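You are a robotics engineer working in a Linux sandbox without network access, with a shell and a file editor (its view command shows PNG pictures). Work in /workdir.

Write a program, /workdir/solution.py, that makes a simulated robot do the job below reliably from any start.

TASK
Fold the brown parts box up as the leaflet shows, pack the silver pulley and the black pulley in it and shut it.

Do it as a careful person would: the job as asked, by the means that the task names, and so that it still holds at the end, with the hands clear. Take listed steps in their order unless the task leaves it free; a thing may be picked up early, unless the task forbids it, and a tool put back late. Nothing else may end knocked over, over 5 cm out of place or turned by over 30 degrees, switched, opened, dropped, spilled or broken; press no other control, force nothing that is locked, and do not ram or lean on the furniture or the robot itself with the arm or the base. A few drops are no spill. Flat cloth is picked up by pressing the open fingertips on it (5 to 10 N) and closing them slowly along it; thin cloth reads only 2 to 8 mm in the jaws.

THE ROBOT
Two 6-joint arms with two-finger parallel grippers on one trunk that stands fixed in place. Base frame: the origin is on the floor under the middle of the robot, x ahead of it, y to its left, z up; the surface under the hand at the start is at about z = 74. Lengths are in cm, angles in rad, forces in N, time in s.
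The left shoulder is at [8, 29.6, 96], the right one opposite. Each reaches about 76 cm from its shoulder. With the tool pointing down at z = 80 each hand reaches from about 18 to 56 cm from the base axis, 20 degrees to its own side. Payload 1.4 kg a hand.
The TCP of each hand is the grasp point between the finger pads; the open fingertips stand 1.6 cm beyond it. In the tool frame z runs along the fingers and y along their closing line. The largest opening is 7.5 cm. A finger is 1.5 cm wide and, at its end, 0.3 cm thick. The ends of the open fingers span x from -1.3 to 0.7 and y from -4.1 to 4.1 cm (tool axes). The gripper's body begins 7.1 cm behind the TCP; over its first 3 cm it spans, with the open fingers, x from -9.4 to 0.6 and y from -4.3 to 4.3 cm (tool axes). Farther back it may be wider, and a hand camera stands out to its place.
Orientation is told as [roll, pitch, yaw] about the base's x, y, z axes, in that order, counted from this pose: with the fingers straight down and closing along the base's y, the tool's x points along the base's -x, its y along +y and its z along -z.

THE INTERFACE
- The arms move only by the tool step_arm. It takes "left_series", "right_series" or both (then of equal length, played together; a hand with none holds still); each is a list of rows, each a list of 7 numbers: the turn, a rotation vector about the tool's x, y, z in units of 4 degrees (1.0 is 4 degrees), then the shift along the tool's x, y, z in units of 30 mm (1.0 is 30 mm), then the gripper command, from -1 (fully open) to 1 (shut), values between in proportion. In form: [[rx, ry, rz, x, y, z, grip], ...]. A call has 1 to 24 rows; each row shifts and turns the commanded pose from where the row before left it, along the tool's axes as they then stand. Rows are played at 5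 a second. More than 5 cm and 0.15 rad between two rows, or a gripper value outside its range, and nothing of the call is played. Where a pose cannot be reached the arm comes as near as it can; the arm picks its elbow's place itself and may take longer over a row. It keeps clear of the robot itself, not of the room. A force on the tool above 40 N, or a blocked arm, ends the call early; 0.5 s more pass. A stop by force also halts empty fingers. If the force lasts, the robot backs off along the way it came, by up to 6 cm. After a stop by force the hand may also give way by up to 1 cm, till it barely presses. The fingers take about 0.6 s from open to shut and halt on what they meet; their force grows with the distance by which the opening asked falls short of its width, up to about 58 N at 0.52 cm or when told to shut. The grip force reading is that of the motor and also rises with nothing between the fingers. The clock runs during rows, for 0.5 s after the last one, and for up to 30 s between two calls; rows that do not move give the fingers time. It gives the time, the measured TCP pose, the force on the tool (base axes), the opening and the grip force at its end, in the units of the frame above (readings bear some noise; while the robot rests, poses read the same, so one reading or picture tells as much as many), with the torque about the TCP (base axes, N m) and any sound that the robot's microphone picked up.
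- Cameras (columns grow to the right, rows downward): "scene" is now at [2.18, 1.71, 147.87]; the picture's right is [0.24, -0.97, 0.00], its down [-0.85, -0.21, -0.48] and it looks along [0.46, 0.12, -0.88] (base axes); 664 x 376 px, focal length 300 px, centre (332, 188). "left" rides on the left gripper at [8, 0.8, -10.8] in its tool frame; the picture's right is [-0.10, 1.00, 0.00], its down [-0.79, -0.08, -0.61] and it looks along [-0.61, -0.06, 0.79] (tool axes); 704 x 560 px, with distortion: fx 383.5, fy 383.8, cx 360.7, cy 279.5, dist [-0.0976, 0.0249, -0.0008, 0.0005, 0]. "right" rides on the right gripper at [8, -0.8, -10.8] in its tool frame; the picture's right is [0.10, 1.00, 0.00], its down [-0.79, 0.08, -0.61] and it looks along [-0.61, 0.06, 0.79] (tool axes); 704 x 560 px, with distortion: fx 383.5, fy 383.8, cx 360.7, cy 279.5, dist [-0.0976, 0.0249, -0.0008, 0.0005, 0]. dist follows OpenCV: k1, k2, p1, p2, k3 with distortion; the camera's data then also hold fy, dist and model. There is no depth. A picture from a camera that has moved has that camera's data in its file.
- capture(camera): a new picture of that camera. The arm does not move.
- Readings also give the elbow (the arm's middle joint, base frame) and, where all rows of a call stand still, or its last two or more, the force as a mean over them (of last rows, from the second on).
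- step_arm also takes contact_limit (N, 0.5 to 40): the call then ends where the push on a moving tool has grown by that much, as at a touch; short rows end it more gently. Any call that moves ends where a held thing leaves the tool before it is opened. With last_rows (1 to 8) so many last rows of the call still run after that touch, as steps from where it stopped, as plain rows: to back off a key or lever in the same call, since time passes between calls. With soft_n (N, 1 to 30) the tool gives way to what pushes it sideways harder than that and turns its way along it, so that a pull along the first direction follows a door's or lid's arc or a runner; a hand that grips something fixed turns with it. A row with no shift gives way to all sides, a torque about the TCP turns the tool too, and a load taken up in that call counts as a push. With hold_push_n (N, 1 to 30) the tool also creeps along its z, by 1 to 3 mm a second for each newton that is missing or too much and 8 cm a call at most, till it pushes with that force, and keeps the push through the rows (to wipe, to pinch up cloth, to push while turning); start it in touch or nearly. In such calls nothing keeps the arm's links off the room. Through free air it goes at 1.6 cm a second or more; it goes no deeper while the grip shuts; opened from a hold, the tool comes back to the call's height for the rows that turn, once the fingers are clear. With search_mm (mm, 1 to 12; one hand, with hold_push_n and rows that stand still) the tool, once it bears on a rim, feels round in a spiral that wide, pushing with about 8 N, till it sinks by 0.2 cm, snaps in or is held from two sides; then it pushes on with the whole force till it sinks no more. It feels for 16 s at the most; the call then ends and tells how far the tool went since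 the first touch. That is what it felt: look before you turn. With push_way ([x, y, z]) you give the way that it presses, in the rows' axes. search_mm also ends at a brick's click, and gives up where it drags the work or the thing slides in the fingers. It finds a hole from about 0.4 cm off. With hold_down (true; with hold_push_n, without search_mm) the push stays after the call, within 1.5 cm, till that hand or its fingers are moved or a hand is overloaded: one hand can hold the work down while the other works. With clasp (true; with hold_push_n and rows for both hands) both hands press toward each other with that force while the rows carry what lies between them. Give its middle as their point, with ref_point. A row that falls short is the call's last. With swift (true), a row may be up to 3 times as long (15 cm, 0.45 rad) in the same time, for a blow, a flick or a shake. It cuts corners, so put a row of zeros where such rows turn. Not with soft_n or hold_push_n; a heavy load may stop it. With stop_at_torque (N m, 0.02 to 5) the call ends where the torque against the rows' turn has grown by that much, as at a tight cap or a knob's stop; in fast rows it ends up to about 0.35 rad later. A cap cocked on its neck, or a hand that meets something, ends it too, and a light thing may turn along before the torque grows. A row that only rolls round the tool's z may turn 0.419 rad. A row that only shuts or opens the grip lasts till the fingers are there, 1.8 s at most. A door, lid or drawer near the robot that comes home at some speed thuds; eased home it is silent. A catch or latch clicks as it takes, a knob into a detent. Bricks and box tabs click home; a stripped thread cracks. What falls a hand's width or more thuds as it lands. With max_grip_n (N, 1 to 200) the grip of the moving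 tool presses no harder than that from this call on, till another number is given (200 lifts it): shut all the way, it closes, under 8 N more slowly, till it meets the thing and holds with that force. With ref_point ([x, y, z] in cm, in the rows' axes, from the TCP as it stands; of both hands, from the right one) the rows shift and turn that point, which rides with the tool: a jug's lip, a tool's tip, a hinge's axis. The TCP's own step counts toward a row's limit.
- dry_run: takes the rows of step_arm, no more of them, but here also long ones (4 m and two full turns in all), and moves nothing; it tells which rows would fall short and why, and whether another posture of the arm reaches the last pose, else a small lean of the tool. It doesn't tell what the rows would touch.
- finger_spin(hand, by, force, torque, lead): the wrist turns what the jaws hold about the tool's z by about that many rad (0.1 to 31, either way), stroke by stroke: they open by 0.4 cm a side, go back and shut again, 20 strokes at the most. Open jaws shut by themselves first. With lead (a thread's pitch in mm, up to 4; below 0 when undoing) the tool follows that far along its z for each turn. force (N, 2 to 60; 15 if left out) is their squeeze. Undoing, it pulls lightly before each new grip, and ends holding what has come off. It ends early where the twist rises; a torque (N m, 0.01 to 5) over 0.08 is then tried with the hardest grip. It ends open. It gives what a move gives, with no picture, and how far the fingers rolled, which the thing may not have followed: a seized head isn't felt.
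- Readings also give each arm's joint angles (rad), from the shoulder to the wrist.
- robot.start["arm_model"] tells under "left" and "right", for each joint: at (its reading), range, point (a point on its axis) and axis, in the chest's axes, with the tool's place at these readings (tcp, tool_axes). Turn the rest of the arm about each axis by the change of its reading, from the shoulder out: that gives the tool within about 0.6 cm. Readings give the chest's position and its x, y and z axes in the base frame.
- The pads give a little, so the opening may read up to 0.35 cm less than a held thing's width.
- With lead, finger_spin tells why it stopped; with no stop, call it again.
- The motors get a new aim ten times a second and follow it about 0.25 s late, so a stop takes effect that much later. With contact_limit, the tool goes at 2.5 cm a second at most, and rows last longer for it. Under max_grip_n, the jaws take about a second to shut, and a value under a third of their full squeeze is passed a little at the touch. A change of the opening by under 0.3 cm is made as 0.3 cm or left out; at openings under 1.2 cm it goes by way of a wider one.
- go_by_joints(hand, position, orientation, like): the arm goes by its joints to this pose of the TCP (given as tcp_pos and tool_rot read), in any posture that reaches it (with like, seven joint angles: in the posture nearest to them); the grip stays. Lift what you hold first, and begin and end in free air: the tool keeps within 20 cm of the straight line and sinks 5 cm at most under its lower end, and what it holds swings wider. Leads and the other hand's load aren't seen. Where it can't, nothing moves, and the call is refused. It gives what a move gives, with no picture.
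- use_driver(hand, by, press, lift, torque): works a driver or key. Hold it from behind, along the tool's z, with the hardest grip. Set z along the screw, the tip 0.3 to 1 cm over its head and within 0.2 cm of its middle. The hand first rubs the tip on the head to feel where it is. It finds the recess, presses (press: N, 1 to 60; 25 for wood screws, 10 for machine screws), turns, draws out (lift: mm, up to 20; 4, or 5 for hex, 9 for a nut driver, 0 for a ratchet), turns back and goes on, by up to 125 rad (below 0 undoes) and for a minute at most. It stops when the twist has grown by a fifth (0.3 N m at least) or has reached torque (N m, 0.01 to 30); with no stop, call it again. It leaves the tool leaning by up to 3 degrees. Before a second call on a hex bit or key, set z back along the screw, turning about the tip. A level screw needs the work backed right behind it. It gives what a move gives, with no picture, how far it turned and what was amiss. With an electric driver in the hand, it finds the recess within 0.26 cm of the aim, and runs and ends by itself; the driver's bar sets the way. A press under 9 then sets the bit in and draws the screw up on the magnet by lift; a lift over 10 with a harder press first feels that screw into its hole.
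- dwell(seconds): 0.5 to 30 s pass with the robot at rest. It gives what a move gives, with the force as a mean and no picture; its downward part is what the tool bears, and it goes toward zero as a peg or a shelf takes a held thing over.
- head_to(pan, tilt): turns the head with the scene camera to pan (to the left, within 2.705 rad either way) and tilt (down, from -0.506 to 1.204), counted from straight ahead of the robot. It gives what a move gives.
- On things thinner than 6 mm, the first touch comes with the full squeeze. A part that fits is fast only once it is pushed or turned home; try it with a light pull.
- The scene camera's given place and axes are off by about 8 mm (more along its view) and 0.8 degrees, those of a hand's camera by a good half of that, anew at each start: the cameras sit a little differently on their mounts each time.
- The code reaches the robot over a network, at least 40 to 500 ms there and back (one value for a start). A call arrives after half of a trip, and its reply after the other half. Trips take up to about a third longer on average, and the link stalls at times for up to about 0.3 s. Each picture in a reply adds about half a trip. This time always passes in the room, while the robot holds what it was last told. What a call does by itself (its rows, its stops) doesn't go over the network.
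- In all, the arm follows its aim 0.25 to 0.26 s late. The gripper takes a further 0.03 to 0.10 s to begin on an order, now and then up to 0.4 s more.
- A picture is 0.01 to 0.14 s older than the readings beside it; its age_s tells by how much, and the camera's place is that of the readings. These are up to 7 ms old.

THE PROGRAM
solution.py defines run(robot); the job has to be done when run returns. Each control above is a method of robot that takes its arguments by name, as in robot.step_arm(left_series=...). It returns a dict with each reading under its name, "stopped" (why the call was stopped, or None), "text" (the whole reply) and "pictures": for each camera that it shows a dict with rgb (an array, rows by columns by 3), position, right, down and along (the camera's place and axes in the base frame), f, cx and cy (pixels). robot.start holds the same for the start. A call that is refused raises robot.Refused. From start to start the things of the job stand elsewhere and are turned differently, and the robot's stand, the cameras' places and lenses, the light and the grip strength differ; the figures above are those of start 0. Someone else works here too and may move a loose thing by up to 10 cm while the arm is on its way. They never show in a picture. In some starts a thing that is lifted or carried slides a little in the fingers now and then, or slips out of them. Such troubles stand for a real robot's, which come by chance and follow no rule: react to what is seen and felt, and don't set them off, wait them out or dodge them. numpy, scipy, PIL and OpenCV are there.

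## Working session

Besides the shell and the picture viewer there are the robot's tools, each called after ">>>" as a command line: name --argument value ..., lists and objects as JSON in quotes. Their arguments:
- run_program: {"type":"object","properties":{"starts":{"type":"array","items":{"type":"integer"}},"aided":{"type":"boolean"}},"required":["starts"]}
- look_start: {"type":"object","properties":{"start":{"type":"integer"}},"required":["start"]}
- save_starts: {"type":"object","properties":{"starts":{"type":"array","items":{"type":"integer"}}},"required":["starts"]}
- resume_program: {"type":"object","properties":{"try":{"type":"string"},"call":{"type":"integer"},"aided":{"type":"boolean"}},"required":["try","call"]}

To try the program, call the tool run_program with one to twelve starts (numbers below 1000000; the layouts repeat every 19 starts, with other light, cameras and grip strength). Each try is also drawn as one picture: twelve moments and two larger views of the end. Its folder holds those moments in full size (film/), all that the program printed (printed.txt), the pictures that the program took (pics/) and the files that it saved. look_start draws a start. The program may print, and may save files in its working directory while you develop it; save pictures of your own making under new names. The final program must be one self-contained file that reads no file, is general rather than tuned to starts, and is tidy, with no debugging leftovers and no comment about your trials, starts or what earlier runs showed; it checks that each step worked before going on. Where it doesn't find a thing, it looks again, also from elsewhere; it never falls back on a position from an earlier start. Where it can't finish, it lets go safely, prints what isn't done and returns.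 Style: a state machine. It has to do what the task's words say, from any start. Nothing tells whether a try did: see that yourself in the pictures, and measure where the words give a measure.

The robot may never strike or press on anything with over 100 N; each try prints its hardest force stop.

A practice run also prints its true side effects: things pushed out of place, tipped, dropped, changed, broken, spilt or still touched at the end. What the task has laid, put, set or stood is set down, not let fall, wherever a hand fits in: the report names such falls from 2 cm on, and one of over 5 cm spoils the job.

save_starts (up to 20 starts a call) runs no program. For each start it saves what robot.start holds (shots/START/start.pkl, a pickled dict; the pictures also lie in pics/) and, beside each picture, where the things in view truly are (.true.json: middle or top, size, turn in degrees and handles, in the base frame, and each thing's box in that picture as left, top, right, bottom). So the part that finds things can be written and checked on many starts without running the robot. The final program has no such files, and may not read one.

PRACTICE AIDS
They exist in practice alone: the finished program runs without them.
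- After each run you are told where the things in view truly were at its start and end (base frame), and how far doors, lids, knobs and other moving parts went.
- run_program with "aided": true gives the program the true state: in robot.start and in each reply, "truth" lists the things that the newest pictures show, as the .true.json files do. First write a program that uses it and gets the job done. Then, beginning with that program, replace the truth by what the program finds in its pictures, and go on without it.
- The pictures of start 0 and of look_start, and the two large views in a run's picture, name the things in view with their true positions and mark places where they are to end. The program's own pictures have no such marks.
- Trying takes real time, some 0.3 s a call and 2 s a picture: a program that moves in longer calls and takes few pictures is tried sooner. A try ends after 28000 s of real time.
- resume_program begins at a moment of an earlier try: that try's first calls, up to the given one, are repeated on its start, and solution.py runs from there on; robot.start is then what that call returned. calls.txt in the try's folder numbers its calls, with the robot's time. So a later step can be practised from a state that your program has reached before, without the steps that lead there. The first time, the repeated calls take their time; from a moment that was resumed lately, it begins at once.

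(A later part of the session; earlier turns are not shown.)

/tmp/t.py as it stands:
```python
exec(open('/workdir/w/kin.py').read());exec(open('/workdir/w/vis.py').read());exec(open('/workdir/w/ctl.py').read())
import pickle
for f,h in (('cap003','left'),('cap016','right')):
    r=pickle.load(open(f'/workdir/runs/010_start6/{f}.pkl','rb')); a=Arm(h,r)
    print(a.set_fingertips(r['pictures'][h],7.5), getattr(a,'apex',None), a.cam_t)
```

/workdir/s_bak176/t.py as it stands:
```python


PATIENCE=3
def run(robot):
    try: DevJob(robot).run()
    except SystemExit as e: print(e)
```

```bash
cd /workdir; cat s/e_ways.py; cat s/c_rig.py
```

```text
# ---------------------------------------------------------------- the job

ROLL = 36           # how far a hand leans over a panel that it folds, in degrees
COMFORT = 0.13      # least joint margin of a planned pose, in rad
LEAST_ROOM = 0.04
GRIP_HEIGHT = 0.6   # of the fingertips over the underside of a pulley
BRIDGE = 0.66       # width of the wall top
HANDOVER = 153      # the lid's swing at which one hand takes it over from the other
SEATS = [(-3.7, 1.2, CARD), (3.1, -1.0, CARD)]      # of the pulleys in the box
FLAT = dict.fromkeys(NAMES[1:], 0.0)
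PATIENCE = 5        # setbacks in one state


class Pinch:
    """One finger stands on the card `inset` inside a crease; the other takes the panel beyond it by its edge."""

    def __init__(self, fold, hand, along, flip, pitch):
        self.fold, self.hand, self.out = fold, hand, vec(*fold.outward, 0)
        self.axis = np.cross(self.out, Z)
        self.point = vec(*fold.point, CARD) + along * self.axis
        self.R = tool(math.degrees(math.atan2(self.out[1], self.out[0])) - 90 + 180 * flip, pitch)
        self.inset = 3.0

    def way(self, roll, width, press=0.0, rows=1, jaws=None, lift=0.0):
        Q = about(self.axis, roll)
        tip = self.point - self.inset * self.out + Q @ (self.out * width / 2 + Z * tip_drop(self.R, 0)) + Z * lift
        return Way(tip, Q @ self.R, width if jaws is None else jaws, press * (0.3 * sind(roll) * self.out - Z), rows,
                   Q @ self.out * -width / 2 * (roll > 0))

    def tilted(self, dip, width, press=0.0, rows=1, jaws=None, lift=0.0):
        """The outer fingertip that much lower than the inner one."""
        return self.way(-math.degrees(dip / width), width, press, rows, jaws, lift)

    def keys(self): return [self.way(0, 6, lift=7), self.way(-6, 6, lift=-2), self.way(ROLL + 4, 4, lift=-4), self.way(0, 6), self.way(ROLL, 4)]

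    def edge(self, angle, short=0.0):
        """How far out from the crease and how high over the card the panel's outer face is, that short of its edge."""
        along = self.fold.length - short
        return along * cosd(angle) + CARD / 2 * sind(angle), along * sind(angle) - CARD / 2 * (1 + cosd(angle))

    def bearing(self, angle, short, roll, width, push, rows):
        """The outer fingertip alone on the panel, that short of its edge."""
        Q, (out, up) = about(self.axis, roll), self.edge(angle, short)
        return Way(self.point + self.out * out + Z * up + Q @ (Z * tip_drop(self.R, 0) - self.out * width / 2), Q @ self.R, width, push, rows)

    def fingertip_short(self):
        """How far short of the edge of a panel that leans over the outer fingertip gets."""
        return max(0.9, self.fold.length - CARD - self.inset * sind(ROLL))

    def holding(self, roll, width, height):
        """The angle of a panel whose edge is held that high on the outer finger; this also tells the true inset."""
        angle = math.degrees(math.asin(min(1, (width * sind(roll) + height * cosd(roll) + CARD) / self.fold.length)))
        self.inset = np.clip(width * cosd(roll) - height * sind(roll) - self.edge(angle)[0], 0.9, self.inset)
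        return angle

    def course(self, now, height, angle):
        """Rolls and openings that take the panel over to an angle. Its edge keeps its place on the finger for as long as friction holds it."""
        short, angles = self.fingertip_short(), np.linspace(now + 5, angle, 16)
        free = min([at for at in angles if at - self.touching(at, height)[0] > 48] + [100])
        steps = [self.touching(at, np.interp(at, (free, 120), (height, short))) if at < 120 else self.touching(at, 0, short) for at in angles]
        return np.minimum(steps, (ROLL, OPEN))

    def touching(self, angle, height, short=0.0):
        """Roll and opening at which that point of the panel lies that high on the outer finger."""
        out, up = self.edge(angle, short)
        span = math.hypot(self.inset + out, up)
        return math.degrees(math.atan2(up, self.inset + out) - math.asin(min(1, height / span))), math.sqrt(max(span ** 2 - height ** 2, 0))


# slack: how far along the crease a pinch may sit; load: the force that bears on the panel when it is bent right over
Fold = namedtuple('Fold', 'point outward length slack load', defaults=(0,))
FOLDS = {'right side': Fold((9.15, 0), (1, 0), 3.92, 4, 23), 'left side': Fold((-9.15, 0), (-1, 0), 3.92, 4, 23),
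         'inner wall': Fold((0, -12.73), (0, -1), 3.74, 2.2), 'front wall': Fold((0, -8.16), (0, -1), 3.91, 3),
         'right wing': Fold((8.68, 20.8), (1, 0), 3.14, 2.5), 'left wing': Fold((-8.68, 20.8), (-1, 0), 3.14, 2.5),
         'flap': Fold((0, 27.34), (0, 1), 3.16, 3)}
EARS = {'right front ear': (1, -1), 'right back ear': (1, 1), 'left back ear': (-1, 1), 'left front ear': (-1, -1)}


FOOT = vec(0, -8.16, CARD / 2)      # the front wall's crease


def heading(angle): return vec(0, -cosd(angle), sind(angle))
def ridge(wall, top): return FOOT + 3.91 * heading(wall) + BRIDGE * heading(wall + top)


class Clamp:
    """One finger behind the front wall, the other over the hem that it carries."""
    HEIGHT = 2.5

    def __init__(self, hand, yaw, pitch, x): self.hand, self.R, self.x = hand, tool(yaw, pitch), x

    def way(self, wall, lean, width, push=NONE, rows=1, back=0.0, height=HEIGHT):
        """The outer fingertip that high up on the front wall."""
        Q, outer = about(X, lean), FOOT + X * self.x + height * heading(wall) + CARD / 2 * heading(wall - 90)
        return Way(outer + Q @ vec(0, width / 2, back + tip_drop(self.R, 0) / 2), Q @ self.R, width, push, rows)

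    def before(self, back=0.0, rows=1):
        """The outer fingertip just over the mat, outside the front wall."""
        return self.way(12, 50, OPEN, rows=rows, back=back, height=5.8)

    def shut(self, lean=0, push=NONE): return self.way(90, lean, 1, push, 5, height=2.1)._replace(width=0)

    def astride(self, wall, top, hem, width, back=0.0, rows=1, push=0.0):
        """The fingers along the two faces of the inner wall."""
        Q = about(X, max(90 - wall - hem, -ROLL))
        return Way(ridge(wall, top) + X * self.x + Q @ Z * (1.1 + back + tip_drop(self.R, 0) / 2), Q @ self.R, width, Y * push, rows)

    def on_hem(self, hem, push=NONE, rows=1):
        """The front wall upright, and the hem bent by that angle."""
        inner = ridge(90, 0.42 * hem) + 2.2 * heading(90 + hem) + CARD / 2 * heading(hem)
        span, lean = inner[1] - FOOT[1] + CARD / 2, max(0, math.degrees(math.atan2(inner[2] - CARD / 2 - self.HEIGHT, inner[1] - FOOT[1] + CARD / 2)))
        Q, width = about(X, lean), span / cosd(lean)
        return Way(inner + X * self.x + Q @ vec(0, -width / 2, tip_drop(self.R, 0) / 2), Q @ self.R, width, push, rows)


def finger_corners(R, depth):
    """Corners of the shut fingers that far behind their end, from the middle of their end."""
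    return np.array([[x * (0.7 + 0.8 * depth * (x < 0)), y * (0.3 + 0.2 * depth), -depth] for x in (-1, 1) for y in (-1, 1)]) @ R.T


class Sweep:
    """Shut fingertips against the outer face of an ear. An ear that is pushed by its upper edge jams on the floor,
    so the tips lead, start low and lift it over the first part of its way."""

    def __init__(self, name, hand, R, follow):
        (self.sx, self.sy), self.hand, self.R, self.follow = EARS[name], hand, R, follow
        self.up, self.inward = self.side_axes(80)

    def side_axes(self, side): return vec(self.sx * cosd(side), 0, sind(side)), vec(-self.sx * sind(side), 0, cosd(side))

    def at_side(self, side, face, push=0.0, lift=0.0, rows=1):
        """Fingertips on the inner (1) or outer (-1) face of the ear's side wall, with the wall at that angle."""
        up, inward = self.side_axes(side)
        reach = (np.r_[finger_corners(self.R, 0), finger_corners(self.R, 1.2)] @ inward * -face).max()
        return Way(vec(self.sx * 9.15, self.sy * 5.5, CARD / 2 + lift) + up * 2.6 + inward * face * (reach + CARD / 2), self.R, 0.0, -inward * face * push, rows)

    def touch(self, angle, height):
        """Fingertips, tool axes, the ear's normal, and how much farther the fingers stand out at its upper edge than at their end."""
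        along, normal = cosd(angle) * self.sy * Y + sind(angle) * self.inward, cosd(angle) * self.inward - sind(angle) * self.sy * Y
        R = rot_z(math.radians(self.sx * self.sy * self.follow * max(angle, 0))) @ self.R
        corners = np.r_[finger_corners(R, 0), finger_corners(R, 3.9 - height)]
        reach = corners @ normal
        lever = np.average(corners @ along, weights=np.exp(4 * reach))
        tip = vec(self.sx * 9.15, self.sy * 7.82, 0) + self.up * height + along * (3.4 - lever) - normal * (reach.max() + CARD / 2)
        return tip, R, normal, reach[4:].max() - reach[:4].max()

    def way(self, angle, push=0.0, lift=0.0, rows=1, height=None):
        tip, R, normal, _ = self.touch(angle, height or np.interp(angle, (-25, 45, 105, 150), (1, 1.7, 2.1, 1.6)))
        return Way(tip + Z * lift, R, 0.0, normal * push, rows)

    def penalty(self): return sum(weight * max(0, self.touch(angle, 1.5)[3] + 0.15) for angle, weight in ((10, 0.15), (40, 0.08), (85, 0.08), (130, 0.03)))


def lid_frame(swing, crease):
    """The lid's frame when it has swung that far from the mat. Its own crease stays as it is till the back wall stands."""
    back = np.clip(swing - crease, 0, 90)
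    return Shape({**FLAT, 'back wall': back, 'lid': swing - back}).frame('lid')


class Pusher(namedtuple('Pusher', 'hand yaw slant x crease')):
    """Shut fingertips behind the box."""

    def on_lid(self, swing, off=0.0):
        R, lid = about(X, -np.interp(swing, (80, 125), (self.slant, 45))) @ tool(self.yaw), lid_frame(swing, self.crease)
        reach = (np.r_[finger_corners(R, 0), finger_corners(R, 3)] @ lid.R[:, 2]).max()
        return Way(lid.out(vec(self.x, np.interp(swing, (25, 100, HANDOVER), (24, 25, 17.5)), -CARD / 2 - reach - off)), R, 0.0)

    def on_wall(self, x, off=NONE, push=0.0, rows=1):
        R = about(X, -25) @ tool(self.yaw)
        return Way(vec(x, 8.16 + CARD / 2 - finger_corners(R, 0)[:, 1].min(), 2.4) + off, R, 0.0, -Y * push, rows)


class Guide(namedtuple('Guide', 'hand yaw pitch x')):
    """Open fingers, the rear one on the lid and the front one before the flap."""
    LEAN = 16

    def way(self, swing, ahead=0.0, lift=0.0, roll=LEAN, pull=0.0, press=0.0, rows=1):
        lid, Q, R = lid_frame(swing, 0), about(X, 180 + roll), tool(self.yaw, self.pitch)
        rear = vec(self.x, 27.5 - OPEN / cosd(self.LEAN) + ahead, -CARD / 2 - tip_drop(R, 0))
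        return Way(lid.out(rear - Q @ Y * OPEN / 2) + Z * lift, lid.R @ Q @ R, OPEN, lid.R @ vec(0, -pull, press), rows)


def grip_offset(R):
    """Where the fingertips are from the middle of the underside of a pulley that they hold."""
    return 0.9 * R[:, 2] * [1, 1, 0] + Z * (GRIP_HEIGHT + tip_drop(R, 0) / 2)


def upright_tools(leans=(0, 14, 27)):
    """Tool axes all round, upright and leaning every way, with the lean of each."""
    return [(about(rot_z(math.radians(way)) @ X, lean) @ tool(yaw), lean) for yaw in range(0, 360, 30)
            for lean in leans for way in range(0, 360 if lean else 1, 45)]


# ---------------------------------------------------------------- moving the arms

OPEN = 7.5
MOST_GIVE = 0.18        # a joint is never asked to stand farther than this beyond its place, in rad
# tip: the middle between the fingertips; push: their force in N; at: where that acts, from the tip
Way = namedtuple('Way', 'tip R width push rows at', defaults=(None, NONE, 1, NONE))


class Setback(Exception):
    """A step did not go as planned."""


class Arm:
    """One arm: what it was told, what it reads and how its readings differ from the truth."""

    def __init__(self, hand, reply):
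        self.hand = hand
        along, right = unit([-8, -0.8 * SIGN[hand], 10.43]), unit([-0.1 * SIGN[hand], 1, 0])
        self.mount = Frame(np.stack([right, np.cross(along, right), along], 1), vec(8, 0.8 * SIGN[hand], -10.8))
        self.eye, self.apexes = self.mount, []
        self.offset, self.shift = np.zeros(6), np.zeros(3)
        self.read(reply)
        self.width = self.opening
        self.stand_still()

    def read(self, reply):
        R = Rotation.from_euler('xyz', reply[self.hand + '_tool_rot']).as_matrix() @ DOWN
        self.reading = vec(*reply[self.hand + '_tcp_pos']), R
        self.q, _, self.spheres = inverse(self.hand, *self.reading)
        self.opening, self.squeeze = reply[self.hand + '_width'], reply[self.hand + '_gripper_force']

    def stand_still(self):
        self.aim, self.goal, self.push, self.trim, self.in_step = self.reading, self.actual(), NONE, NONE, False

    def actual(self, q=None):
        """Fingertips and tool axes at these joint readings."""
        tcp, R, _ = forward(self.hand, (self.q if q is None else q) + self.offset)
        return tcp + R @ TIP + self.shift, R

    def posture(self, tip, R):
        """Joint readings, margin and spheres of the arm with its fingertips there."""
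        q, margin, spheres = inverse(self.hand, tip - self.shift - R @ TIP, R)
        q = q - self.offset
        return q, np.minimum(margin, np.minimum(q - LOWEST, HIGHEST - q).min(-1)), spheres

    def command(self, tip, R, push, at):
        """The pose to ask for, so that the soft joints exert the push."""
        q = self.posture(tip + self.trim, R)[0]
        give = forward(self.hand, q)[2].T @ np.r_[push, np.cross(at, push)] / 100 / STIFFNESS
        return forward(self.hand, np.clip(q + give / max(1, np.abs(give).max() / MOST_GIVE), LOWEST + 0.02, HIGHEST - 0.02))[:2]

    def camera(self):
        tip, R = self.actual()
        return Frame(R @ self.eye.R, tip + R @ (self.eye.p - TIP))

    def forget(self, everything):
        if everything:
            self.offset, self.shift, self.eye = np.zeros(6), NONE, self.mount
            self.stand_still()

    def find_fingertips(self, view):
        """Note where the middle between the open fingertips lies in the camera's own frame."""
        half, camera = self.opening / 2 + 0.1, view.camera
        seen = [finger_apex(view.rgb, view.project(camera.out(self.mount.into(APEX + Y * side * half)))) for side in (-1, 1)]
        if all(pixel is not None for pixel in seen):
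            rays = view.rays(seen) @ camera.R
            depths = np.linalg.lstsq(self.mount.R @ rays.T * [-1, 1], 2 * half * Y, rcond=None)[0]
            self.apexes.append(depths @ rays / 2)

    def calibrate(self, sightings):
        """Fit the errors of the joints and of the camera's mount to (joint readings, true frame of the camera)."""
        apex = np.median(self.apexes or [self.mount.into(APEX)], 0)

        def misfit(v):
            parts = [v / vec(0.05, 0.015, 0.015, 0.04, 0.04, 0.03, 3, 3, 3, 0.008, 0.008, 0.008)]
            for q, camera in sightings:
                tcp, R, _ = forward(self.hand, q + v[:6])
                parts += [(camera.out(apex) - tcp - R @ APEX - v[6:9]) / 0.08, rotvec(camera.R @ (R @ turn(v[9:]) @ self.mount.R).T) / 0.003]
            return np.concatenate(parts)
        fit, goal = least_squares(misfit, np.zeros(12), loss='soft_l1', f_scale=2), self.posture(*self.goal)[0]
        self.offset, self.shift, R = fit.x[:6], fit.x[6:9], turn(fit.x[9:]) @ self.mount.R
        self.eye, self.goal = Frame(R, APEX - R @ apex), self.actual(goal)
        return np.median(np.linalg.norm(fit.fun[12:].reshape(-1, 6), axis=1))


class Rig:
    """Both arms, moved by fingertip poses."""

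    def __init__(self, robot):
        self.robot = robot
        self.arms = {hand: Arm(hand, robot.start) for hand in SIGN}
        self.bench, self.clicks = None, 0

    def call(self, name, **arguments):
        try:
            reply = getattr(self.robot, name)(**arguments)
        except self.robot.Refused as refusal:
            raise Setback(f'{name} was refused: {refusal}')
        self.clicks += reply['text'].count('click')
        for arm in self.arms.values():
            if arm.hand + '_tcp_pos' in reply:
                arm.read(reply)
        return reply

    def wait(self, seconds): self.call('dwell', seconds=seconds)

    def room(self, hand, tip, R):
        """How comfortably an arm takes a pose (below 0: not at all), and its spheres."""
        _, margin, spheres = self.arms[hand].posture(tip, R)
        # A pose under the table stands for a hand that presses on it.
        held_up = spheres + self.arms[hand].shift + Z * np.maximum(TABLE - tip[..., None, 2:], 0)
        gap = np.minimum(gap_to_body(spheres), (held_up[..., 2] - RADII - TABLE + 1)[..., BULK].min(-1))
        if self.bench:
            gap = np.minimum(gap, (self.bench.gap(held_up) - RADII).min(-1))
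        return np.minimum(margin, gap / 10), spheres

    def move(self, ways, frame=BASE, pace=3.0, **options):
        """Take the fingertips of one or both hands through their ways, given in that frame."""
        tracks = {}
        for hand, path in ways.items():
            arm, tracks[hand] = self.arms[hand], []
            for way in path:
                (tip0, R0), tip, R, push = arm.goal, frame.out(way.tip), frame.R @ way.R, frame.R @ way.push
                spin, width = rotvec(R0.T @ R), arm.width if way.width is None else way.width
                n = math.ceil(max(np.linalg.norm(tip - tip0) / pace, np.linalg.norm(spin) / (0.04 * pace),
                                  np.linalg.norm(push - arm.push) / 3, way.rows) - 1e-6)
                for t in np.arange(1, n + 1) / n:
                    pose = arm.command(tip0 + t * (tip - tip0), R0 @ turn(t * spin), arm.push + t * (push - arm.push), frame.R @ way.at)
                    tracks[hand].append((*pose, arm.width + t * (width - arm.width)))
                arm.goal, arm.push, arm.width = (tip, R), push, width
        self.play(tracks, **options)

    def play(self, tracks, **options):
        """Send lists of commanded poses and openings as rows."""
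        count = max(map(len, tracks.values()))
        queue = [{hand: track[min(i, len(track) - 1)] for hand, track in tracks.items()} for i in range(count)]
        while queue:
            series, sources = {hand: [] for hand in queue[0]}, []
            for i, targets in enumerate(queue):
                while len(sources) < 24 and (not sources or sources[-1] != (i, True)):
                    sources.append((i, all([self.add_row(series[hand], self.arms[hand], *targets[hand]) for hand in series])))
            reply = self.call('step_arm', **{hand + '_series': rows for hand, rows in series.items()}, **options)
            if 'left the tool' in reply['text']:
                # A panel has sprung from between the fingers, which makes both arms forget what they were told.
                row = int(reply['text'].split('stopped in row ')[1].split()[0]) if 'stopped in row ' in reply['text'] else len(sources)
                targets, *queue = queue[sources[row - 1][0]:]
                for hand, arm in self.arms.items():
                    if hand in targets or arm.push.any():
                        self.tell(hand, *targets.get(hand, arm.aim)[:2])
                    else:
                        arm.stand_still()
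            elif reply['stopped'] or 'short by' in reply['text'] or 'out of reach' in reply['text']:
                for arm in self.arms.values():
                    arm.stand_still()
                raise Setback(f'the move was cut short ({reply["stopped"] or "out of reach"})')
            else:
                queue = queue[sources[-1][0] + sources[-1][1]:]

    @staticmethod
    def add_row(rows, arm, tcp, R, width):
        """Append the longest row toward a pose and tell whether it gets there."""
        shift, spin = arm.aim[1].T @ (tcp - arm.aim[0]), rotvec(arm.aim[1].T @ R)
        share = 1 / max(1, np.linalg.norm(shift) / 4.5, np.linalg.norm(spin) / 0.14)
        grip = np.clip(1 - 2 * width / OPEN, -1, 1)
        rows.append([float(v) for v in (*spin * share / math.radians(4), *shift * share / 3, grip)])
        arm.aim = arm.aim[0] + arm.aim[1] @ shift * share, arm.aim[1] @ turn(spin * share)
        return share == 1

    def tell(self, hand, tcp, R):
        """Give an arm its pose outright, so that the pose which the next rows count from is known."""
        self.call('go_by_joints', hand=hand, position=tcp.tolist(), orientation=Rotation.from_matrix(R @ DOWN).as_euler('xyz').tolist())
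        self.arms[hand].aim, self.arms[hand].in_step = (tcp, R), True

    def get_in_step(self, hand):
        arm = self.arms[hand]
        q = np.clip(arm.q - vec(0, 0.06, 0, 0, 0, 0), LOWEST + 0.08, HIGHEST - 0.08)
        self.tell(hand, *forward(hand, q)[:2])
        arm.goal, arm.push = arm.actual(q), NONE

    def route(self, hand, start, end, height):
        """Joint readings from one posture to another, arched up to that height over the table."""
        arm = self.arms[hand]
        (tip0, _), (tip1, _) = arm.actual(start), arm.actual(end)
        length = np.linalg.norm(tip1 - tip0) + 10 * np.abs(end - start)[3:].max()
        n, route = max(2, math.ceil(max(length / 2.6, np.abs(end - start).max() / 0.09))), []
        for t in np.arange(1, n + 1) / n:
            q = start + t * (end - start)
            tip = arm.actual(q)[0]
            least = min(max(TABLE + height, min(tip0[2], tip1[2])), tip0[2] + 1.5 * t * length, tip1[2] + 1.5 * (1 - t) * length)
            q[1] -= max(0, least - tip[2]) / np.linalg.norm((tip - shoulder(hand))[:2])
            route.append(np.clip(q, LOWEST + 0.02, HIGHEST - 0.02))
        return route

    def resting(self, hand): return vec(-0.45, -0.1, 1.75, 1.25, math.pi / 2, 0)

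    def travel(self, hand, tip, R, width=None, frame=BASE, height=10):
        """Go through free air to a pose, by way of the resting posture where the direct way is tight."""
        self.travel_to_posture(hand, self.arms[hand].posture(frame.out(tip), frame.R @ R)[0], width, height)

    def travel_to_posture(self, hand, end, width=None, height=10):
        arm, other = self.arms[hand], self.arms[OTHER[hand]]
        if not arm.in_step:
            self.get_in_step(hand)
        start, rest = arm.posture(*arm.goal)[0], self.resting(hand)
        beside = inverse(other.hand, *other.aim)[2]

        def ease(route):
            room, spheres = self.room(hand, *map(np.array, zip(*map(arm.actual, route))))
            return min(room.min(), rooms_between(spheres, beside[None])[0], 0.1) - 0.0002 * len(route)

        def backed_off(q):
            tip, R = arm.actual(q)
            return [arm.posture(tip + offset, R)[0] for offset in (vec(0, 10 * SIGN[hand], 2), vec(-6, 8 * SIGN[hand], 2), vec(7, 8 * SIGN[hand], 2), 6 * Z)]
        route = self.route(hand, start, end, height)
        if ease(route) < 0.08:
            tucked = [np.r_[q[0], rest[1:4], q[4:]] for q in (start, end)]
            vias = [[q] for q in backed_off(start) + backed_off(end)] + [tucked, [tucked[0], rest, tucked[1]]]
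            route = max([route] + [sum((self.route(hand, a, b, height) for a, b in zip([start] + via, via + [end])), []) for via in vias], key=ease)
        arm.width = arm.width if width is None else width
        arm.goal, arm.push, arm.trim = arm.actual(end), NONE, NONE
        self.play({hand: [(*forward(hand, q)[:2], arm.width) for q in route]})

    def park(self, hand, height=10):
        arm = self.arms[hand]
        if np.abs(arm.q - self.resting(hand)).max() > 0.1:
            self.travel_to_posture(hand, self.resting(hand), max(arm.width, 1.5), height)

    def retreat(self, hand):
        """Draw a hand back from what it touches, by the way that leaves the most room."""
        arm, other = self.arms[hand], self.arms[OTHER[hand]]
        tip, R = arm.actual()

        def ease(back):
            room, spheres = self.room(hand, tip + np.outer((0.3, 0.6, 1), back), np.array([R] * 3))
            return min(room.min(), rooms_between(spheres, other.spheres[None])[0], 0.06) + 0.002 * (back[2] - back @ R[:, 2]) - 0.002 * np.linalg.norm(back)
        back = max([7 * unit(way + 0.6 * aside) for way in (Z, -R[:, 2]) for aside in (NONE, X, -X, Y, -Y)], key=ease)
        arm.trim, width = NONE, min(OPEN, arm.opening + 1.5 * (arm.opening > 0.2))
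        self.move({hand: [Way(tip, R, width, rows=5), Way(tip + back, R, rows=6)]}, max_grip_n=200)

    def rest(self):
        """Park both arms, the outer one first."""
        for hand in sorted(SIGN, key=lambda hand: -SIGN[hand] * self.arms[hand].reading[0][1]):
            self.park(hand)
```

```bash
cd /workdir; cat s/f_base.py; cat s/k_states.py; cat s/x_dev.py; cat s/t.py
```

```text
class Job:
    def __init__(self, robot):
        self.rig = Rig(robot)
        self.arms = self.rig.arms
        self.box, self.angles = None, dict(FLAT)
        self.scene, self.home, self.load, self.seats = None, None, None, []

    def angle(self, name):
        return self.angles[name] + (self.angles['wall top'] if name == 'inner wall' else 0)

    def obstacles(self):
        """Points along the raised edges of the box and round the pulleys in it."""
        return np.concatenate([Shape(self.angles).rims()] + [seat + ring(PULLEY_RADIUS, z) for seat in self.seats for z in (1, PULLEY_HEIGHT)])

    # ---- looking

    def view(self, camera):
        picture = self.rig.call('capture', camera=camera)['pictures'][camera]
        if camera in SIGN:
            return View(picture, self.arms[camera].camera(), self.box)
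        axes = Rotation.from_matrix(np.array([picture['right'], picture['down'], picture['along']]).T).as_matrix()
        return View(picture, self.scene or Frame(axes, vec(*picture['position'])), self.box)

    def sense(self, hand=None, changed=()):
        """Update the box from the scene camera and a hand's camera; changed: (crease, least angle, greatest angle)."""
        self.box = self.box.flat()
        views = [self.view(camera) for camera in ([hand] if hand else []) + ['scene']]
        unsure, fits = [name for name, _, _ in changed], []
        found = self.locate(views[-1], [self.box, search_box(views[-1], self.angles, 13, 36)], unsure)
        for first in self.placings(views[0], [self.box, found.flat()], unsure) if hand else [found]:
            views[-1].box, views[0].box, angles = found, first, self.angles
            for name, low, high in changed:
                angles = scan_angle(views, angles, name, low, high)
            angles = fit_box(views, angles, {name: 4 if abs(angle) > 2 or name in unsure else 0.5 for name, angle in angles.items()}, (6, 3, 2))
            fits.append((support(views, angles) - 15 * (views[0].box.p[2] - TABLE) ** 2 - 3 * len(fits), angles, views[0].box, views[-1].box))
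        _, self.angles, views[0].box, views[-1].box = max(fits, key=lambda fit: fit[0])
        self.box = views[0].box if hand and apart(views[0].box, found.flat()) < 1.8 else views[-1].box.flat()
        return views

    def placings(self, view, guesses, unsure):
        """The different places at which fits of the box in a view end, from some guesses."""
        places = []
        for reaches, view.box in product(((24, 12, 6, 3), (6, 3)), guesses):
            fit_box([view], self.angles, FIXED, reaches, unsure)
            places += [view.box] * all(apart(view.box, place) > 0.4 for place in places)
        return places

    def locate(self, view, guesses, unsure):
        """Fit the box in a view from each of some guesses, and keep the best fit; the first guess is preferred."""
        fits = []
        for i, view.box in enumerate(guesses):
            fit_box([view], self.angles, FIXED, (24, 12, 6, 3), unsure)
            fits.append((view.fit(self.angles, unsure) - 0.03 * i, view.box))
        view.box = max(fits, key=lambda fit: fit[0])[1]
        return view.box

    # ---- planning

    def rate(self, options, avoid=()):
        """options: (hand, ways, penalty); avoid: points to keep clear of. Returns the room that each leaves and the spheres of its arm."""
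        tips, axes, widths = (np.array([[way[k] for way in ways] for _, ways, _ in options], float) for k in range(3))
        room, spheres = np.zeros(len(options)), np.zeros((*widths.shape, len(RADII), 3))
        for hand in SIGN:
            mine = np.array([option[0] == hand for option in options])
            if mine.any():
                margins, spheres[mine] = self.rig.room(hand, self.box.out(tips[mine]), self.box.R @ axes[mine])
                room[mine] = margins.min(1)
        for i in np.nonzero((room > 0) & (len(avoid) > 0))[0]:
            room[i] = min(room[i], 0.08 + gap_to_hand(avoid, tips[i], axes[i], widths[i])[tips[i, :, 2] > 0].min() / 5)
        return room, spheres

    @staticmethod
    def worth(room, penalty): return np.where(room > LEAST_ROOM, np.minimum(room, 0.22) - 2 * np.maximum(0, COMFORT - room) - penalty, -np.inf)

    def best(self, options, avoid=()):
        worth = self.worth(self.rate(options, avoid)[0], [option[2] for option in options])
        return worth.max(), int(np.argmax(worth))

    def best_pair(self, first, second, avoid=(), second_avoid=()):
        """The best two options, one for each hand, that keep clear of each other."""
        (room, spheres), (room2, spheres2) = self.rate(first, avoid), self.rate(second, second_avoid)
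        hands2, penalty2 = np.array([option[0] for option in second]), np.array([option[2] for option in second])
        best = (-np.inf, None)
        for i in np.argsort(-self.worth(room, [option[2] for option in first]))[:150]:
            least, penalty = np.minimum(room[i], room2), first[i][2] + penalty2
            rivals = np.nonzero((hands2 != first[i][0]) & (self.worth(least, penalty) > best[0] + 0.003))[0]
            if len(rivals):
                worth = self.worth(np.minimum(least[rivals], rooms_between(spheres[i], spheres2[rivals])), penalty[rivals])
                best = max(best, (worth.max(), (i, rivals[np.argmax(worth)])), key=lambda b: b[0])
        return best

    def choose(self, plan, what, good=0.1):
        """The choice that a plan makes. Where it would be cramped, the box is first slid to a place that suits it."""
        (worth, choice), here = plan(), self.box
        if worth < good:
            best, place = worth + 0.04, None
            for self.box in self.places(here):
                merit = plan()[0] - 0.003 * apart(self.box, here)
                if merit > best:
                    best, place = merit, self.box
                if best > good + 0.03:
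                    break
            self.box = here
            self.note('relocate', what, float(worth), place and (place.p[:2], place.yaw), float(best))
            if place:
                self.slide_to(place)
                worth, choice = plan()
        if worth == -np.inf:
            raise Setback(f'the hands do not reach {what}')
        self.note('worth', what, float(worth))
        return choice

    def places(self, here):
        """Places within reach of both hands where the box fits, the nearest to home first."""
        places = [self.home]
        for y, yaw in product((2, 8, 14), (-16, -8, 0, 8, 16) if self.lid_is_flat() else (here.yaw,)):
            places += [place for x in np.arange(44, 31, -0.5) for place in [Frame.on_table(x, y, yaw)] if self.fits(place)][::6]
        return sorted(filter(self.fits, places), key=lambda place: apart(place, self.home))

    def lid_is_flat(self): return self.angles['back wall'] + self.angles['lid'] < 10

    def fits(self, box):
        """Whether the box would lie on the mat there, clear of the other things."""
        points = box.out(Shape(self.angles).points()[::6] * [1, 1, 0])
        return self.rig.bench.on_mat(points).min() > -0.5 and self.rig.bench.gap(points).min() > 1.2

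    def pick(self, options, what, avoid=(), good=0.1): return self.choose(lambda: self.best(options, avoid), what, good)

    @staticmethod
    def holds(spots):
        """Options for holding the box down with open fingers on one of the spots."""
        return [(hand, [Way(vec(*spot, CARD + tip_drop(R, OPEN)) + off, R, OPEN) for off in (-8 * R[:, 2], NONE, -3 * Z, -4 * R[:, 2])], 0.001 * abs(pitch))
                for yaw in range(0, 360, 30) for pitch in (-28, -14, 0, 12, 24) for R in [tool(yaw, pitch)] for spot in spots for hand in SIGN]

    def pick_with_holder(self, options, spots, what, avoid=(), good=0.05):
        """The best option together with a pose in which the other hand holds the box down."""
        holds, rims = self.holds(spots), Shape(self.angles).rims()
        i, j = self.choose(lambda: self.best_pair(options, holds, avoid, rims), what, good)
        return i, (holds[j][0], holds[j][1][1])

    # ---- basic moves

    def move(self, hand, ways, **options): self.rig.move({hand: ways}, self.box, **options)

    def steer(self, hand, ways, axes=(1, 1, 1), tries=1, most=1.6, **options):
        """Move, and trim the next moves by what the fingertips have missed along these axes of the box."""
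        arm = self.arms[hand]
        for _ in range(tries):
            self.move(hand, ways, **options)
            miss = (arm.goal[0] - arm.actual()[0]) @ self.box.R * axes
            trim = arm.trim + self.box.R @ miss * 0.8
            arm.trim, ways = trim / max(1, np.linalg.norm(trim) / most), [ways[-1]._replace(rows=2)]
            if np.linalg.norm(miss) < 0.15:
                break

    def approach(self, hand, way, height=10):
        self.box = self.box.flat()
        self.rig.travel(hand, way.tip, way.R, way.width, self.box, height)

    def touch_off(self, hand, way, level=0.0):
        """Feel for the surface under a way, and correct the height of the box by it."""
        tip = vec(*way.tip[:2], level + tip_drop(way.R, way.width))
        self.steer(hand, [way._replace(tip=tip + Z * 1.2, rows=5)], max_grip_n=200)
        self.move(hand, [way._replace(tip=tip, push=-Z * 6, rows=rows) for rows in (5, 2)])
        self.box = Frame(self.box.R, self.box.p + Z * np.clip(self.box.into(self.arms[hand].actual()[0])[2] - tip[2], -1, 1))
        self.note('touch', self.box.into(self.arms[hand].actual()[0])[2] - tip[2], self.box.p[2] - TABLE)
        self.move(hand, [way._replace(tip=tip + Z * 0.5, rows=3)])

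    def hold_down(self, hand, way, press):
        tip, R = way.tip, way.R
        self.approach(hand, Way(tip - R[:, 2] * 8, R, way.width))
        self.steer(hand, [Way(tip - R[:, 2] * 5, R)])
        self.move(hand, [Way(tip - R[:, 2], R), Way(tip, R, rows=3), Way(tip, R, push=-Z * press, rows=3)], max_grip_n=200)

    def let_go(self, hand):
        tip, R = self.arms[hand].goal
        self.rig.move({hand: [Way(tip, R, rows=3), Way(tip - R[:, 2], R, rows=2), Way(tip - R[:, 2] * 8, R)]})

    def slide_to(self, goal):
        for _ in range(5):
            if not self.lid_is_flat():
                goal = Frame(self.box.R, goal.p)
            before = apart(self.box, goal)
            if before < 1.2:
                break
            self.drag(goal)
            if abs(apart(self.box, goal) - before) < 0.3:
                break

    def drag(self, goal):
        """Slide the box over the mat with fingertips pressed on it: with one hand, or with both to turn it."""
        press, rims, self.box = 11, self.obstacles(), self.box.flat()
        lid = ((0, 20), (4, 17), (-4, 17)) if self.lid_is_flat() else ()
        for share, both in ((1, True), (0.6, True), (1, False), (0.35, True), (0.7, False), (0.45, False), (0.25, False)):
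            spin, shift = share * (goal.yaw - self.box.yaw), share * self.box.into(goal.p) * [1, 1, 0]
            if both and (abs(spin) < 3 or not lid):
                continue
            spin = spin if both else np.clip(spin, *np.linalg.norm(shift) * vec(-2, 2))

            def options(spots):
                return [(hand, [Way(t * shift + about(Z, t * spin) @ vec(*spot, CARD + tip_drop(R, OPEN) + dz), about(Z, t * spin) @ R, OPEN)
                                for t, dz in ((0, 0), (0, 7), (0.5, -1), (1.1, -1), (1, 7))], 0.001 * abs(pitch))
                        for yaw in range(0, 360, 30) for pitch in (-25, -12, 0, 15) for R in [tool(yaw, pitch)] for spot in spots for hand in SIGN]

            def clear(options): return [option for option, room in zip(options, self.rate([(h, keys[:2], 0) for h, keys, _ in options], rims)[0]) if room > 0.1]
            lists = [clear(options(spots)) for spots in ([((0, 0), (0, -3), (3, -2), (-3, -2)), lid] if both else [((0, 0), (0, 3), (0, -4.5), (3, 0), (-3, 0)) + lid])]
            worth, choice = -np.inf, None
            if all(lists):
                worth, choice = self.best_pair(*lists) if both else self.best(*lists)
            if worth > 0.06:
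                break
        if worth == -np.inf:
            raise Setback('the hands do not reach the box')
        plans = {options[i][0]: options[i][1] for options, i in zip(lists, np.atleast_1d(choice))}
        self.note('drag', share, both, float(worth), {h: k[0].tip for h, k in plans.items()})
        self.rig.rest()
        for hand, keys in plans.items():
            self.hold_down(hand, keys[0], press)
        ends = {hand: keys[-1].tip - Z * 7 for hand, keys in plans.items()}
        pulls = {hand: (ends[hand] - keys[0].tip) / max(2, np.linalg.norm(ends[hand] - keys[0].tip)) * 0.45 * press - Z * press for hand, keys in plans.items()}
        steps = np.linspace(0, 1, 3 + int(max(np.linalg.norm(ends[hand] - keys[0].tip) for hand, keys in plans.items()) + abs(spin) / 4))
        self.rig.move({hand: [Way(t * shift + about(Z, t * spin) @ keys[0].tip, about(Z, t * spin) @ keys[0].R, push=pulls[hand], rows=1 if t else 4) for t in steps]
                       for hand, keys in plans.items()}, self.box)
        self.rig.move({hand: [Way(ends[hand], keys[-1].R, push=-Z * press / 2, rows=3)] for hand, keys in plans.items()}, self.box)
        for hand in plans:
            self.let_go(hand)
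            self.rig.park(hand)
        self.box = Frame(self.box.R @ about(Z, 0.85 * spin), self.box.out(0.9 * shift))
        self.sense()

    # ---- the states

    def learn_hands(self):
        self.calibrate_scene()
        for hand in SIGN:
            self.calibrate(hand, 9)

    def centre(self):
        self.home = self.best_place(8)
        self.note('home', self.home.p, self.home.yaw, self.rig.bench.leaflet.p, self.rig.bench.leaflet.yaw)
        self.slide_to(self.home)
        self.calibrate_scene()
        for hand in SIGN:
            self.calibrate(hand, 4)

    def raise_sides(self):
        for name in ('right side', 'left side'):
            self.crease(name, 85, 155)

    def fold_ears(self):
        for name in EARS:
            self.repeat(lambda: self.fold_ear(name), lambda: self.angles[name] > 76, f'the {name} does not stay in')
            self.mark(name)

    def bend_hem(self):
        self.crease('inner wall', 38, 118)
        self.repeat(self.crease_top, lambda: self.angle('inner wall') > 70, 'the wall top does not stay bent')

    def close_front(self):
        self.repeat(self.swing_front, lambda: self.angles['front wall'] > 19, 'the front wall does not stay up')
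        self.mark('swung')
        self.repeat(self.lock, lambda: self.angles['front wall'] > 82, 'the front wall does not lock')

    def fold_lid_panels(self):
        self.crease('flap', 48, 105)
        for name in ('left wing', 'right wing'):
            self.crease(name, 84, 165)
            self.bend(name, 165)

    def stand_back_wall(self):
        if self.lid_is_flat():
            self.home = self.best_place(3)
            self.slide_to(self.home)
        self.repeat(self.raise_back, lambda: self.swing() > 18, 'the back wall does not stay up')

    def shut(self):
        self.repeat(self.close_lid, lambda: self.swing() > 168, 'the lid does not stay shut')

    def repeat(self, step, done, trouble):
        for _ in range(3):
            if not done():
                step()
        if not done():
            raise Setback(trouble)

    def withdraw(self):
        """Set down what is held, and draw both hands back from whatever they touch."""
        with suppress(Setback):
            if self.load:
                self.check_load()
                tip, R = self.arms[self.load].actual()
                self.set_down(Way(self.box.into(vec(*tip[:2], TABLE + grip_offset(R)[2])), self.box.R.T @ R))
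        self.load = None
        for hand in sorted(SIGN, key=lambda hand: self.arms[hand].width == OPEN):
            if self.arms[hand].actual()[0][2] < TABLE + 22:
                with suppress(Setback):
                    self.rig.retreat(hand)
        self.rig.rest()

    def take_stock(self, state, panels):
        if self.rig.bench:
            self.sense(None, LID_CREASES if state in ('raise the back wall', 'shut the lid') else [])
        for name in panels:
            self.inspect(name)

    def run(self, state='survey'):
        setbacks = 0
        while state and setbacks <= PATIENCE:
            step, panels, after = STATES[state]
            try:
                if setbacks:
                    self.withdraw()
                    self.take_stock(state, panels)
                step(self)
                state, setbacks = after, 0
                self.mark(f'> {state}')
            except Setback as setback:
                print(f'{state}: {setback}')
                setbacks += 1
                self.mark('setback')
        with suppress(Setback):
            self.withdraw()
        print('not done: ' + ', '.join(list(STATES)[list(STATES).index(state):]) if state else 'the pulleys are packed and the box is shut')


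SIDES = ['left side', 'right side']
LID_CREASES = [('back wall', 0, 95), ('lid', -10, 95)]
LID_PANELS = ['flap', 'left wing', 'right wing']
# name: what is done, the panels that are looked at anew after a setback, the next state
STATES = {
    'survey': (Job.survey, [], 'learn the hands'),
    'learn the hands': (Job.learn_hands, [], 'clear the pulleys away'),
    'clear the pulleys away': (Job.clear_away, [], 'centre the blank'),
    'centre the blank': (Job.centre, [], 'raise the sides'),
    'raise the sides': (Job.raise_sides, SIDES, 'fold the ears'),
    'fold the ears': (Job.fold_ears, SIDES, 'bend the hem'),
    'bend the hem': (Job.bend_hem, ['inner wall'], 'close the front'),
    'close the front': (Job.close_front, ['front wall'], 'fold the flap and wings'),
    'fold the flap and wings': (Job.fold_lid_panels, LID_PANELS, 'raise the back wall'),
    'raise the back wall': (Job.stand_back_wall, [], 'pack the pulleys'),
    'pack the pulleys': (Job.pack, [], 'shut the lid'),
    'shut the lid': (Job.shut, [], None),
}
import pickle, glob, copy
np.set_printoptions(precision=2,suppress=True,linewidth=200)
SHORT={'left side':'LS','right side':'RS','left front ear':'LFE','right front ear':'RFE','left back ear':'LBE','right back ear':'RBE','front wall':'FW','wall top':'WT','inner wall':'IW','back wall':'BW','lid':'LID','left wing':'LW','right wing':'RW','flap':'FL'}
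QUIET=[]
_print=print
def print(*a,**k):
    if OFFLINE: _print(*a,**k)
    else:
        with open('log.txt','a') as f: _print(*a,file=f,**k)
OFFLINE='OFFLINE' in globals()
STD=('clock','left_','right_','chest','head pan','left joints','right joints','stops so far')
def notes(r): return ' | '.join(l for l in r['text'].split('\n') if not l.startswith(STD))
def true_state(r):
    A={}; box=None; P={}
    for t in r.get('truth') or []:
        n=t['name']; m=n[16:].replace('lid ','') if n[16:]!='lid' else 'lid'
        if n=='brown parts box': box=(*t['centre'],t['yaw'],t['tilt'])
        elif m in SHORT: A[m]=t['now']
        elif 'pulley' in n: P[n.split()[0]]=t['centre']
    return box,A,P
def true_frame(r):
    T={t['name']:t for t in r['truth']}; a=[];b=[]
    for n,k,v in (('','centre',(0,0)),(' left side','pivot',(-9.15,0)),(' right side','pivot',(9.15,0)),(' front wall','pivot',(0,-8.16)),(' back wall','pivot',(0,8.16))):
        n='brown parts box'+n
        if n in T: a.append(complex(*v)); b.append(complex(*T[n][k][:2]))
    if len(a)<2: return None
    a=np.array(a);b=np.array(b); z=np.sum((b-b.mean())*np.conj(a-a.mean())); z/=abs(z); c=b.mean()-z*a.mean()
    return Frame.on_table(c.real,c.imag,math.degrees(np.angle(z)))
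def true_text(r):
    box,A,P=true_state(r)
    return ' '.join(f'{SHORT[k]}={A[k]:.0f}' for k in SHORT if k in A and abs(A[k])>1.5 and SHORT[k] not in QUIET)+' B'+str(box).replace(' ','')
class DevJob(Job):
    verbose=False; snap=False; limit=1600
    def __init__(s,robot,run=None,k=0):
        super().__init__(robot); s.k=k; s.r=robot.start; s.states={}; call=s.rig.call
        def logged(name,**kw):
            try: r=call(name,**kw)
            finally: s.k+=1
            s.r={**s.r,**r}
            if name!='capture' and notes(r) and name!='go_by_joints': print('   NOTE',s.k,notes(r)[:250])
            if name=='step_arm':
                for h in SIGN:
                    F=np.array(r[h+'_ft_force'])
                    if np.linalg.norm(F)>34: print('   force',s.k,h,F.round(0),s.arms[h].push.round(0))
            if s.k>s.limit: raise SystemExit('too many calls')
            if s.verbose and name=="step_arm": s.show(*[h for h in SIGN if h+"_series" in kw and s.box.into(s.arms[h].goal[0])[2]<5.9 and not (s.arms[h].width==OPEN and s.verbose==2)])
            if s.snap and name=="step_arm":
                for h in SIGN:
                    if h+"_series" in kw and s.box.into(s.arms[h].goal[0])[2]<2.5:
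                        k=s.k; cv2.imwrite(f'snap_{k:04d}.png',logged('capture',camera=h)['pictures'][h]['rgb'][...,::-1])
            return r
        s.rig.call=logged
        if run: s.restore(run,k)
    def show(s,*hands):
        for h in hands:
            a=s.arms[h]; tip,R=a.actual()
            print(' ',s.k,h[0],'to',s.box.into(a.goal[0]),'err',(tip-a.goal[0])@s.box.R,(np.degrees(rotvec(R@a.goal[1].T))@s.box.R).round(1),'w%.1f/%.1f g%.1f'%(a.opening,a.width,a.squeeze),'F',(np.array(s.r[h+'_ft_force'])@s.box.R).round(0),true_text(s.r).replace(',74.2','').replace(',74.1',''))
    def mark(s,label=''):
        s.states[s.k]=copy.deepcopy(plain(({h:dict(a.__dict__) for h,a in s.arms.items()},{k:v for k,v in s.__dict__.items() if k not in('rig','arms','r','states','k','verbose','raw','tA','tB')},s.rig.bench)))
        pickle.dump(s.states,open('states2.pkl','wb')); print('MARK',s.k,label,'t=%.0f'%s.r['clock'],true_text(s.r))
    def restore(s,run,k):
        A,D,s.rig.bench=unplain(pickle.load(open(glob.glob(f'/workdir/runs/{run}*/states2.pkl')[0],'rb')))[k]; s.__dict__.update(D)
        if s.home is not None and not isinstance(s.home,Frame): s.home=Frame.on_table(*s.home)
        for h in A: s.arms[h].__dict__.update({'trim':NONE,**A[h]})
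    def note(s,*a): print(s.k,*[round(float(v),2) if isinstance(v,float) else v for v in a],true_text(s.r) if a[0]=='held' else '')
    trust=False
    def view(s,camera):
        v=super().view(camera); s.raw.append(dict(cam=camera,pic=dict(s.r['pictures'][camera]),eye=v.camera)); s.tA.update(true_state(s.r)[1]); s.tB=true_frame(s.r) or s.tB
        return v
    raw=[]; tA={}; tB=None
    def sense(s,hand=None,changed=()):
        s.raw=[]; s.tA={}; before=(s.box,dict(s.angles))
        try: views=super().sense(hand,changed)
        finally: pickle.dump(plain(dict(raw=s.raw,before=before,changed=changed,box=s.tB,angles=s.tA)),open(f'sense_{s.k:03d}.pkl','wb'))
        bad={k:(s.angles[k],v) for k,v in s.tA.items() if abs(s.angles[k]-v)>3.5 and k not in('wall top','inner wall')}
        if 'wall top' in s.tA and 'inner wall' in s.tA and abs(s.angle('inner wall')-s.tA['wall top']-s.tA['inner wall'])>4: bad.update({k:(s.angles[k],s.tA[k]) for k in('wall top','inner wall')})
        sh=Shape(s.angles); ag=[v.agreement(sh)[0] for v in views]
        bad={k:v for k,v in bad.items() if abs(v[0]-v[1])>(5 if k in [c[0] for c in changed] else 12)}
        if bad or changed or s.verbose or ag[0].mean()<0.25: print('  see',s.k,hand,(s.tB.into(s.box.p) if s.tB else None),' '.join('%d/%.2f'%(len(a),a.mean()) for a in ag if len(a)),*[f'{SHORT[n]}={s.angles[n]:.0f}' for n,_,_ in changed],*[f'BAD {SHORT[k]} {a:.0f} true {b:.0f}' for k,(a,b) in bad.items()])
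        if s.trust:
            if 'wall top' in s.tA and 'inner wall' in s.tA and abs(s.angles['wall top']-s.tA['wall top'])>7: s.angles.update({k:s.tA[k] for k in('wall top','inner wall')}); bad.pop('wall top',0); bad.pop('inner wall',0)
            for k,(a,b) in bad.items():
                if abs(a-b)>7: s.angles[k]=b
        return views
    def drag(s,goal):
        super().drag(goal); s.mark('dragged')
    def truth(s):
        s.rig.call('capture',camera='scene'); s.box=true_frame(s.r) or s.box; s.angles.update(true_state(s.r)[1])
    def calibrate(s,hand,height):
        super().calibrate(hand,height); s.note('  true box',s.tB and s.tB.into(s.box.p),s.tB and s.box.yaw-s.tB.yaw)
    def set_scene(s):
        s.scene=None; s.truth(); v=s.view('scene'); v.play=vec(.015,.015,.06,1.5,1.5,1); fit_box([v],s.angles,dict.fromkeys(s.angles,0.01),(24,12,6,3,2))
        s.scene=Frame(s.box.R@v.box.R.T@v.camera.R,s.box.out(v.box.into(v.camera.p)))
def plain(o):
    if isinstance(o,Bench): return ('@nt','mkbench',[plain(o.__dict__)])
    if isinstance(o,tuple) and hasattr(o,'_fields'): return ('@nt',type(o).__name__,[plain(v) for v in o])
    if isinstance(o,dict): return {k:plain(v) for k,v in o.items()}
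    if isinstance(o,(list,tuple)): return type(o)(plain(v) for v in o)
    return o
def unplain(o):
    if isinstance(o,tuple) and len(o)==3 and isinstance(o[0],str) and o[0]=='@nt': return globals()[o[1]](*[unplain(v) for v in o[2]])
    if isinstance(o,dict): return {k:unplain(v) for k,v in o.items()}
    if isinstance(o,(list,tuple)): return type(o)(unplain(v) for v in o)
    return o
def mkbench(d):
    b=Bench.__new__(Bench); b.__dict__.update(d); return b


def pop(self,pinch,name,press=26,P=9,r0=-5,r1=4,fast=1.5,slow=1.2,rows=2):
    fold=FOLDS[name]; hand=pinch.hand; arm=self.arms[hand]; L=fold.length
    span=min(7.4,L+3.5); pinch.inset=span-L
    clear=self.reach_out(name)+0.7-L
    def sliding(aside, lift, push=NONE, rows=1):
        way = pinch.way(r0, span, lift=lift)
        return Way(way.tip + pinch.out * aside, way.R, span, push, rows)
    def A():
        a=true_state(self.r)[1]; return a.get(name,-1)+(a.get('wall top',0) if name=='inner wall' else 0)
    def E(): return math.degrees(rotvec(arm.actual()[1]@arm.goal[1].T)@self.box.R@pinch.axis)
    def S(): return ' %.0f(i%.2f g%.0f e%.1f F%.0f)'%(A(),arm.opening-L,arm.squeeze,E(),np.linalg.norm(self.r[hand+'_ft_force']))
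    def way(roll,inset,rows,P=P):
        pinch.inset=inset; r=math.radians(max(roll,0)); width=inset*math.cos(r)+math.sqrt(L*L-(inset*math.sin(r))**2)
        w=pinch.way(roll,width,press,rows); return w._replace(push=w.push-pinch.out*P)
    self.steer(hand,[sliding(clear,1.2),sliding(clear,1.2,rows=2)],max_grip_n=200)
    self.move(hand,[sliding(clear,0,-Z*3,4),sliding(-0.5,0,-Z*3-pinch.out*3,5)])
    i0=span-L
    self.move(hand,[way(r0,i0,4,3),way(r0,i0-0.6,3)],max_grip_n=40); out=S()
    for st in np.array_split(np.linspace(0,1,7)[1:],3):
        self.move(hand,[way(r0+t*(r1-r0),i0-0.6-fast*t,rows) for t in st]); out+=S()
    out+=' |'
    for st in np.array_split(np.linspace(0,1,9)[1:],4):
        if arm.squeeze<3: break
        self.move(hand,[way(r1+t*(ROLL-r1),i0-0.6-fast-slow*t,rows) for t in st]); out+=S()
    r=ROLL*(arm.squeeze>3); w=arm.opening
    self.move(hand,[pinch.way(r,w,press,3,jaws=w+1),pinch.way(r,w+1,0,4),pinch.way(0.8*r,w+1,lift=3),pinch.way(0,6,lift=7)],max_grip_n=200)
    return out+' rest %.1f'%A()
def pops(j,name,variants):
    p=j.pinch_at(name); j.hover(p.hand,p.way(0,5,lift=7))
    for k in variants:
        if j.angle(name)>5: break
        try:
            out=pop(j,p,name,**k)
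            print('POP',SHORT[name],k,out)
            j.sense(p.hand,[(name,0,30)])
        except Setback as e: print('POP',k,str(e)[:90]); j.withdraw(); j.sense(); p=j.pinch_at(name); j.hover(p.hand,p.way(0,5,lift=7))
def run(robot):
    j=DevJob(robot,'176_start24',164); j.trust=True
    V=[dict(),dict(r0=-7,r1=2,P=11)]
    for n in ('right side','left side','right wing','left wing'): pops(j,n,V)
```

```bash
cd /workdir; ls; ls w | head -100; grep -il "scoop\|wedge\|pry\|spatula" -r . --include=*.py --include=*.md --include=*.txt 2>/dev/null | head -20; ls runs | awk -F_ '{print $1}' | uniq | wc -l; ls runs/010*/ 
```

```text
pics
runs
s
s_bak108
s_bak123
s_bak130
s_bak132
s_bak151
s_bak156
s_bak170
s_bak173
s_bak176
shots
solution.py
start0
w
a.png
ana1.py
ana2.py
ana3.py
ana4.py
benches.pkl
bite_t.py
chain.py
chain.txt
col.npy
crops.py
ctl.py
dev.py
dev2.py
dg.py
e.py
ed.py
feas.py
fitcol.py
kin.py
last.sh
lg
lib0.py
m0.png
m1.png
mk.sh
mont.py
o1
o2
o3.py
off.npy
off.py
outline.py
prim.py
prof.py
rect.py
rect2.py
replay.py
sn.py
t1.py
t2.py
t_clamp.py
t_sweep.py
t_top.py
vb.py
vis.py
visits.py
vs.py
vs2.py
177
calls.txt
cap003.pkl
cap005.pkl
cap007.pkl
cap009.pkl
cap011.pkl
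cap013.pkl
cap016.pkl
film
film.png
log.pkl
pics
printed.txt
solution.py
states.pkl
```

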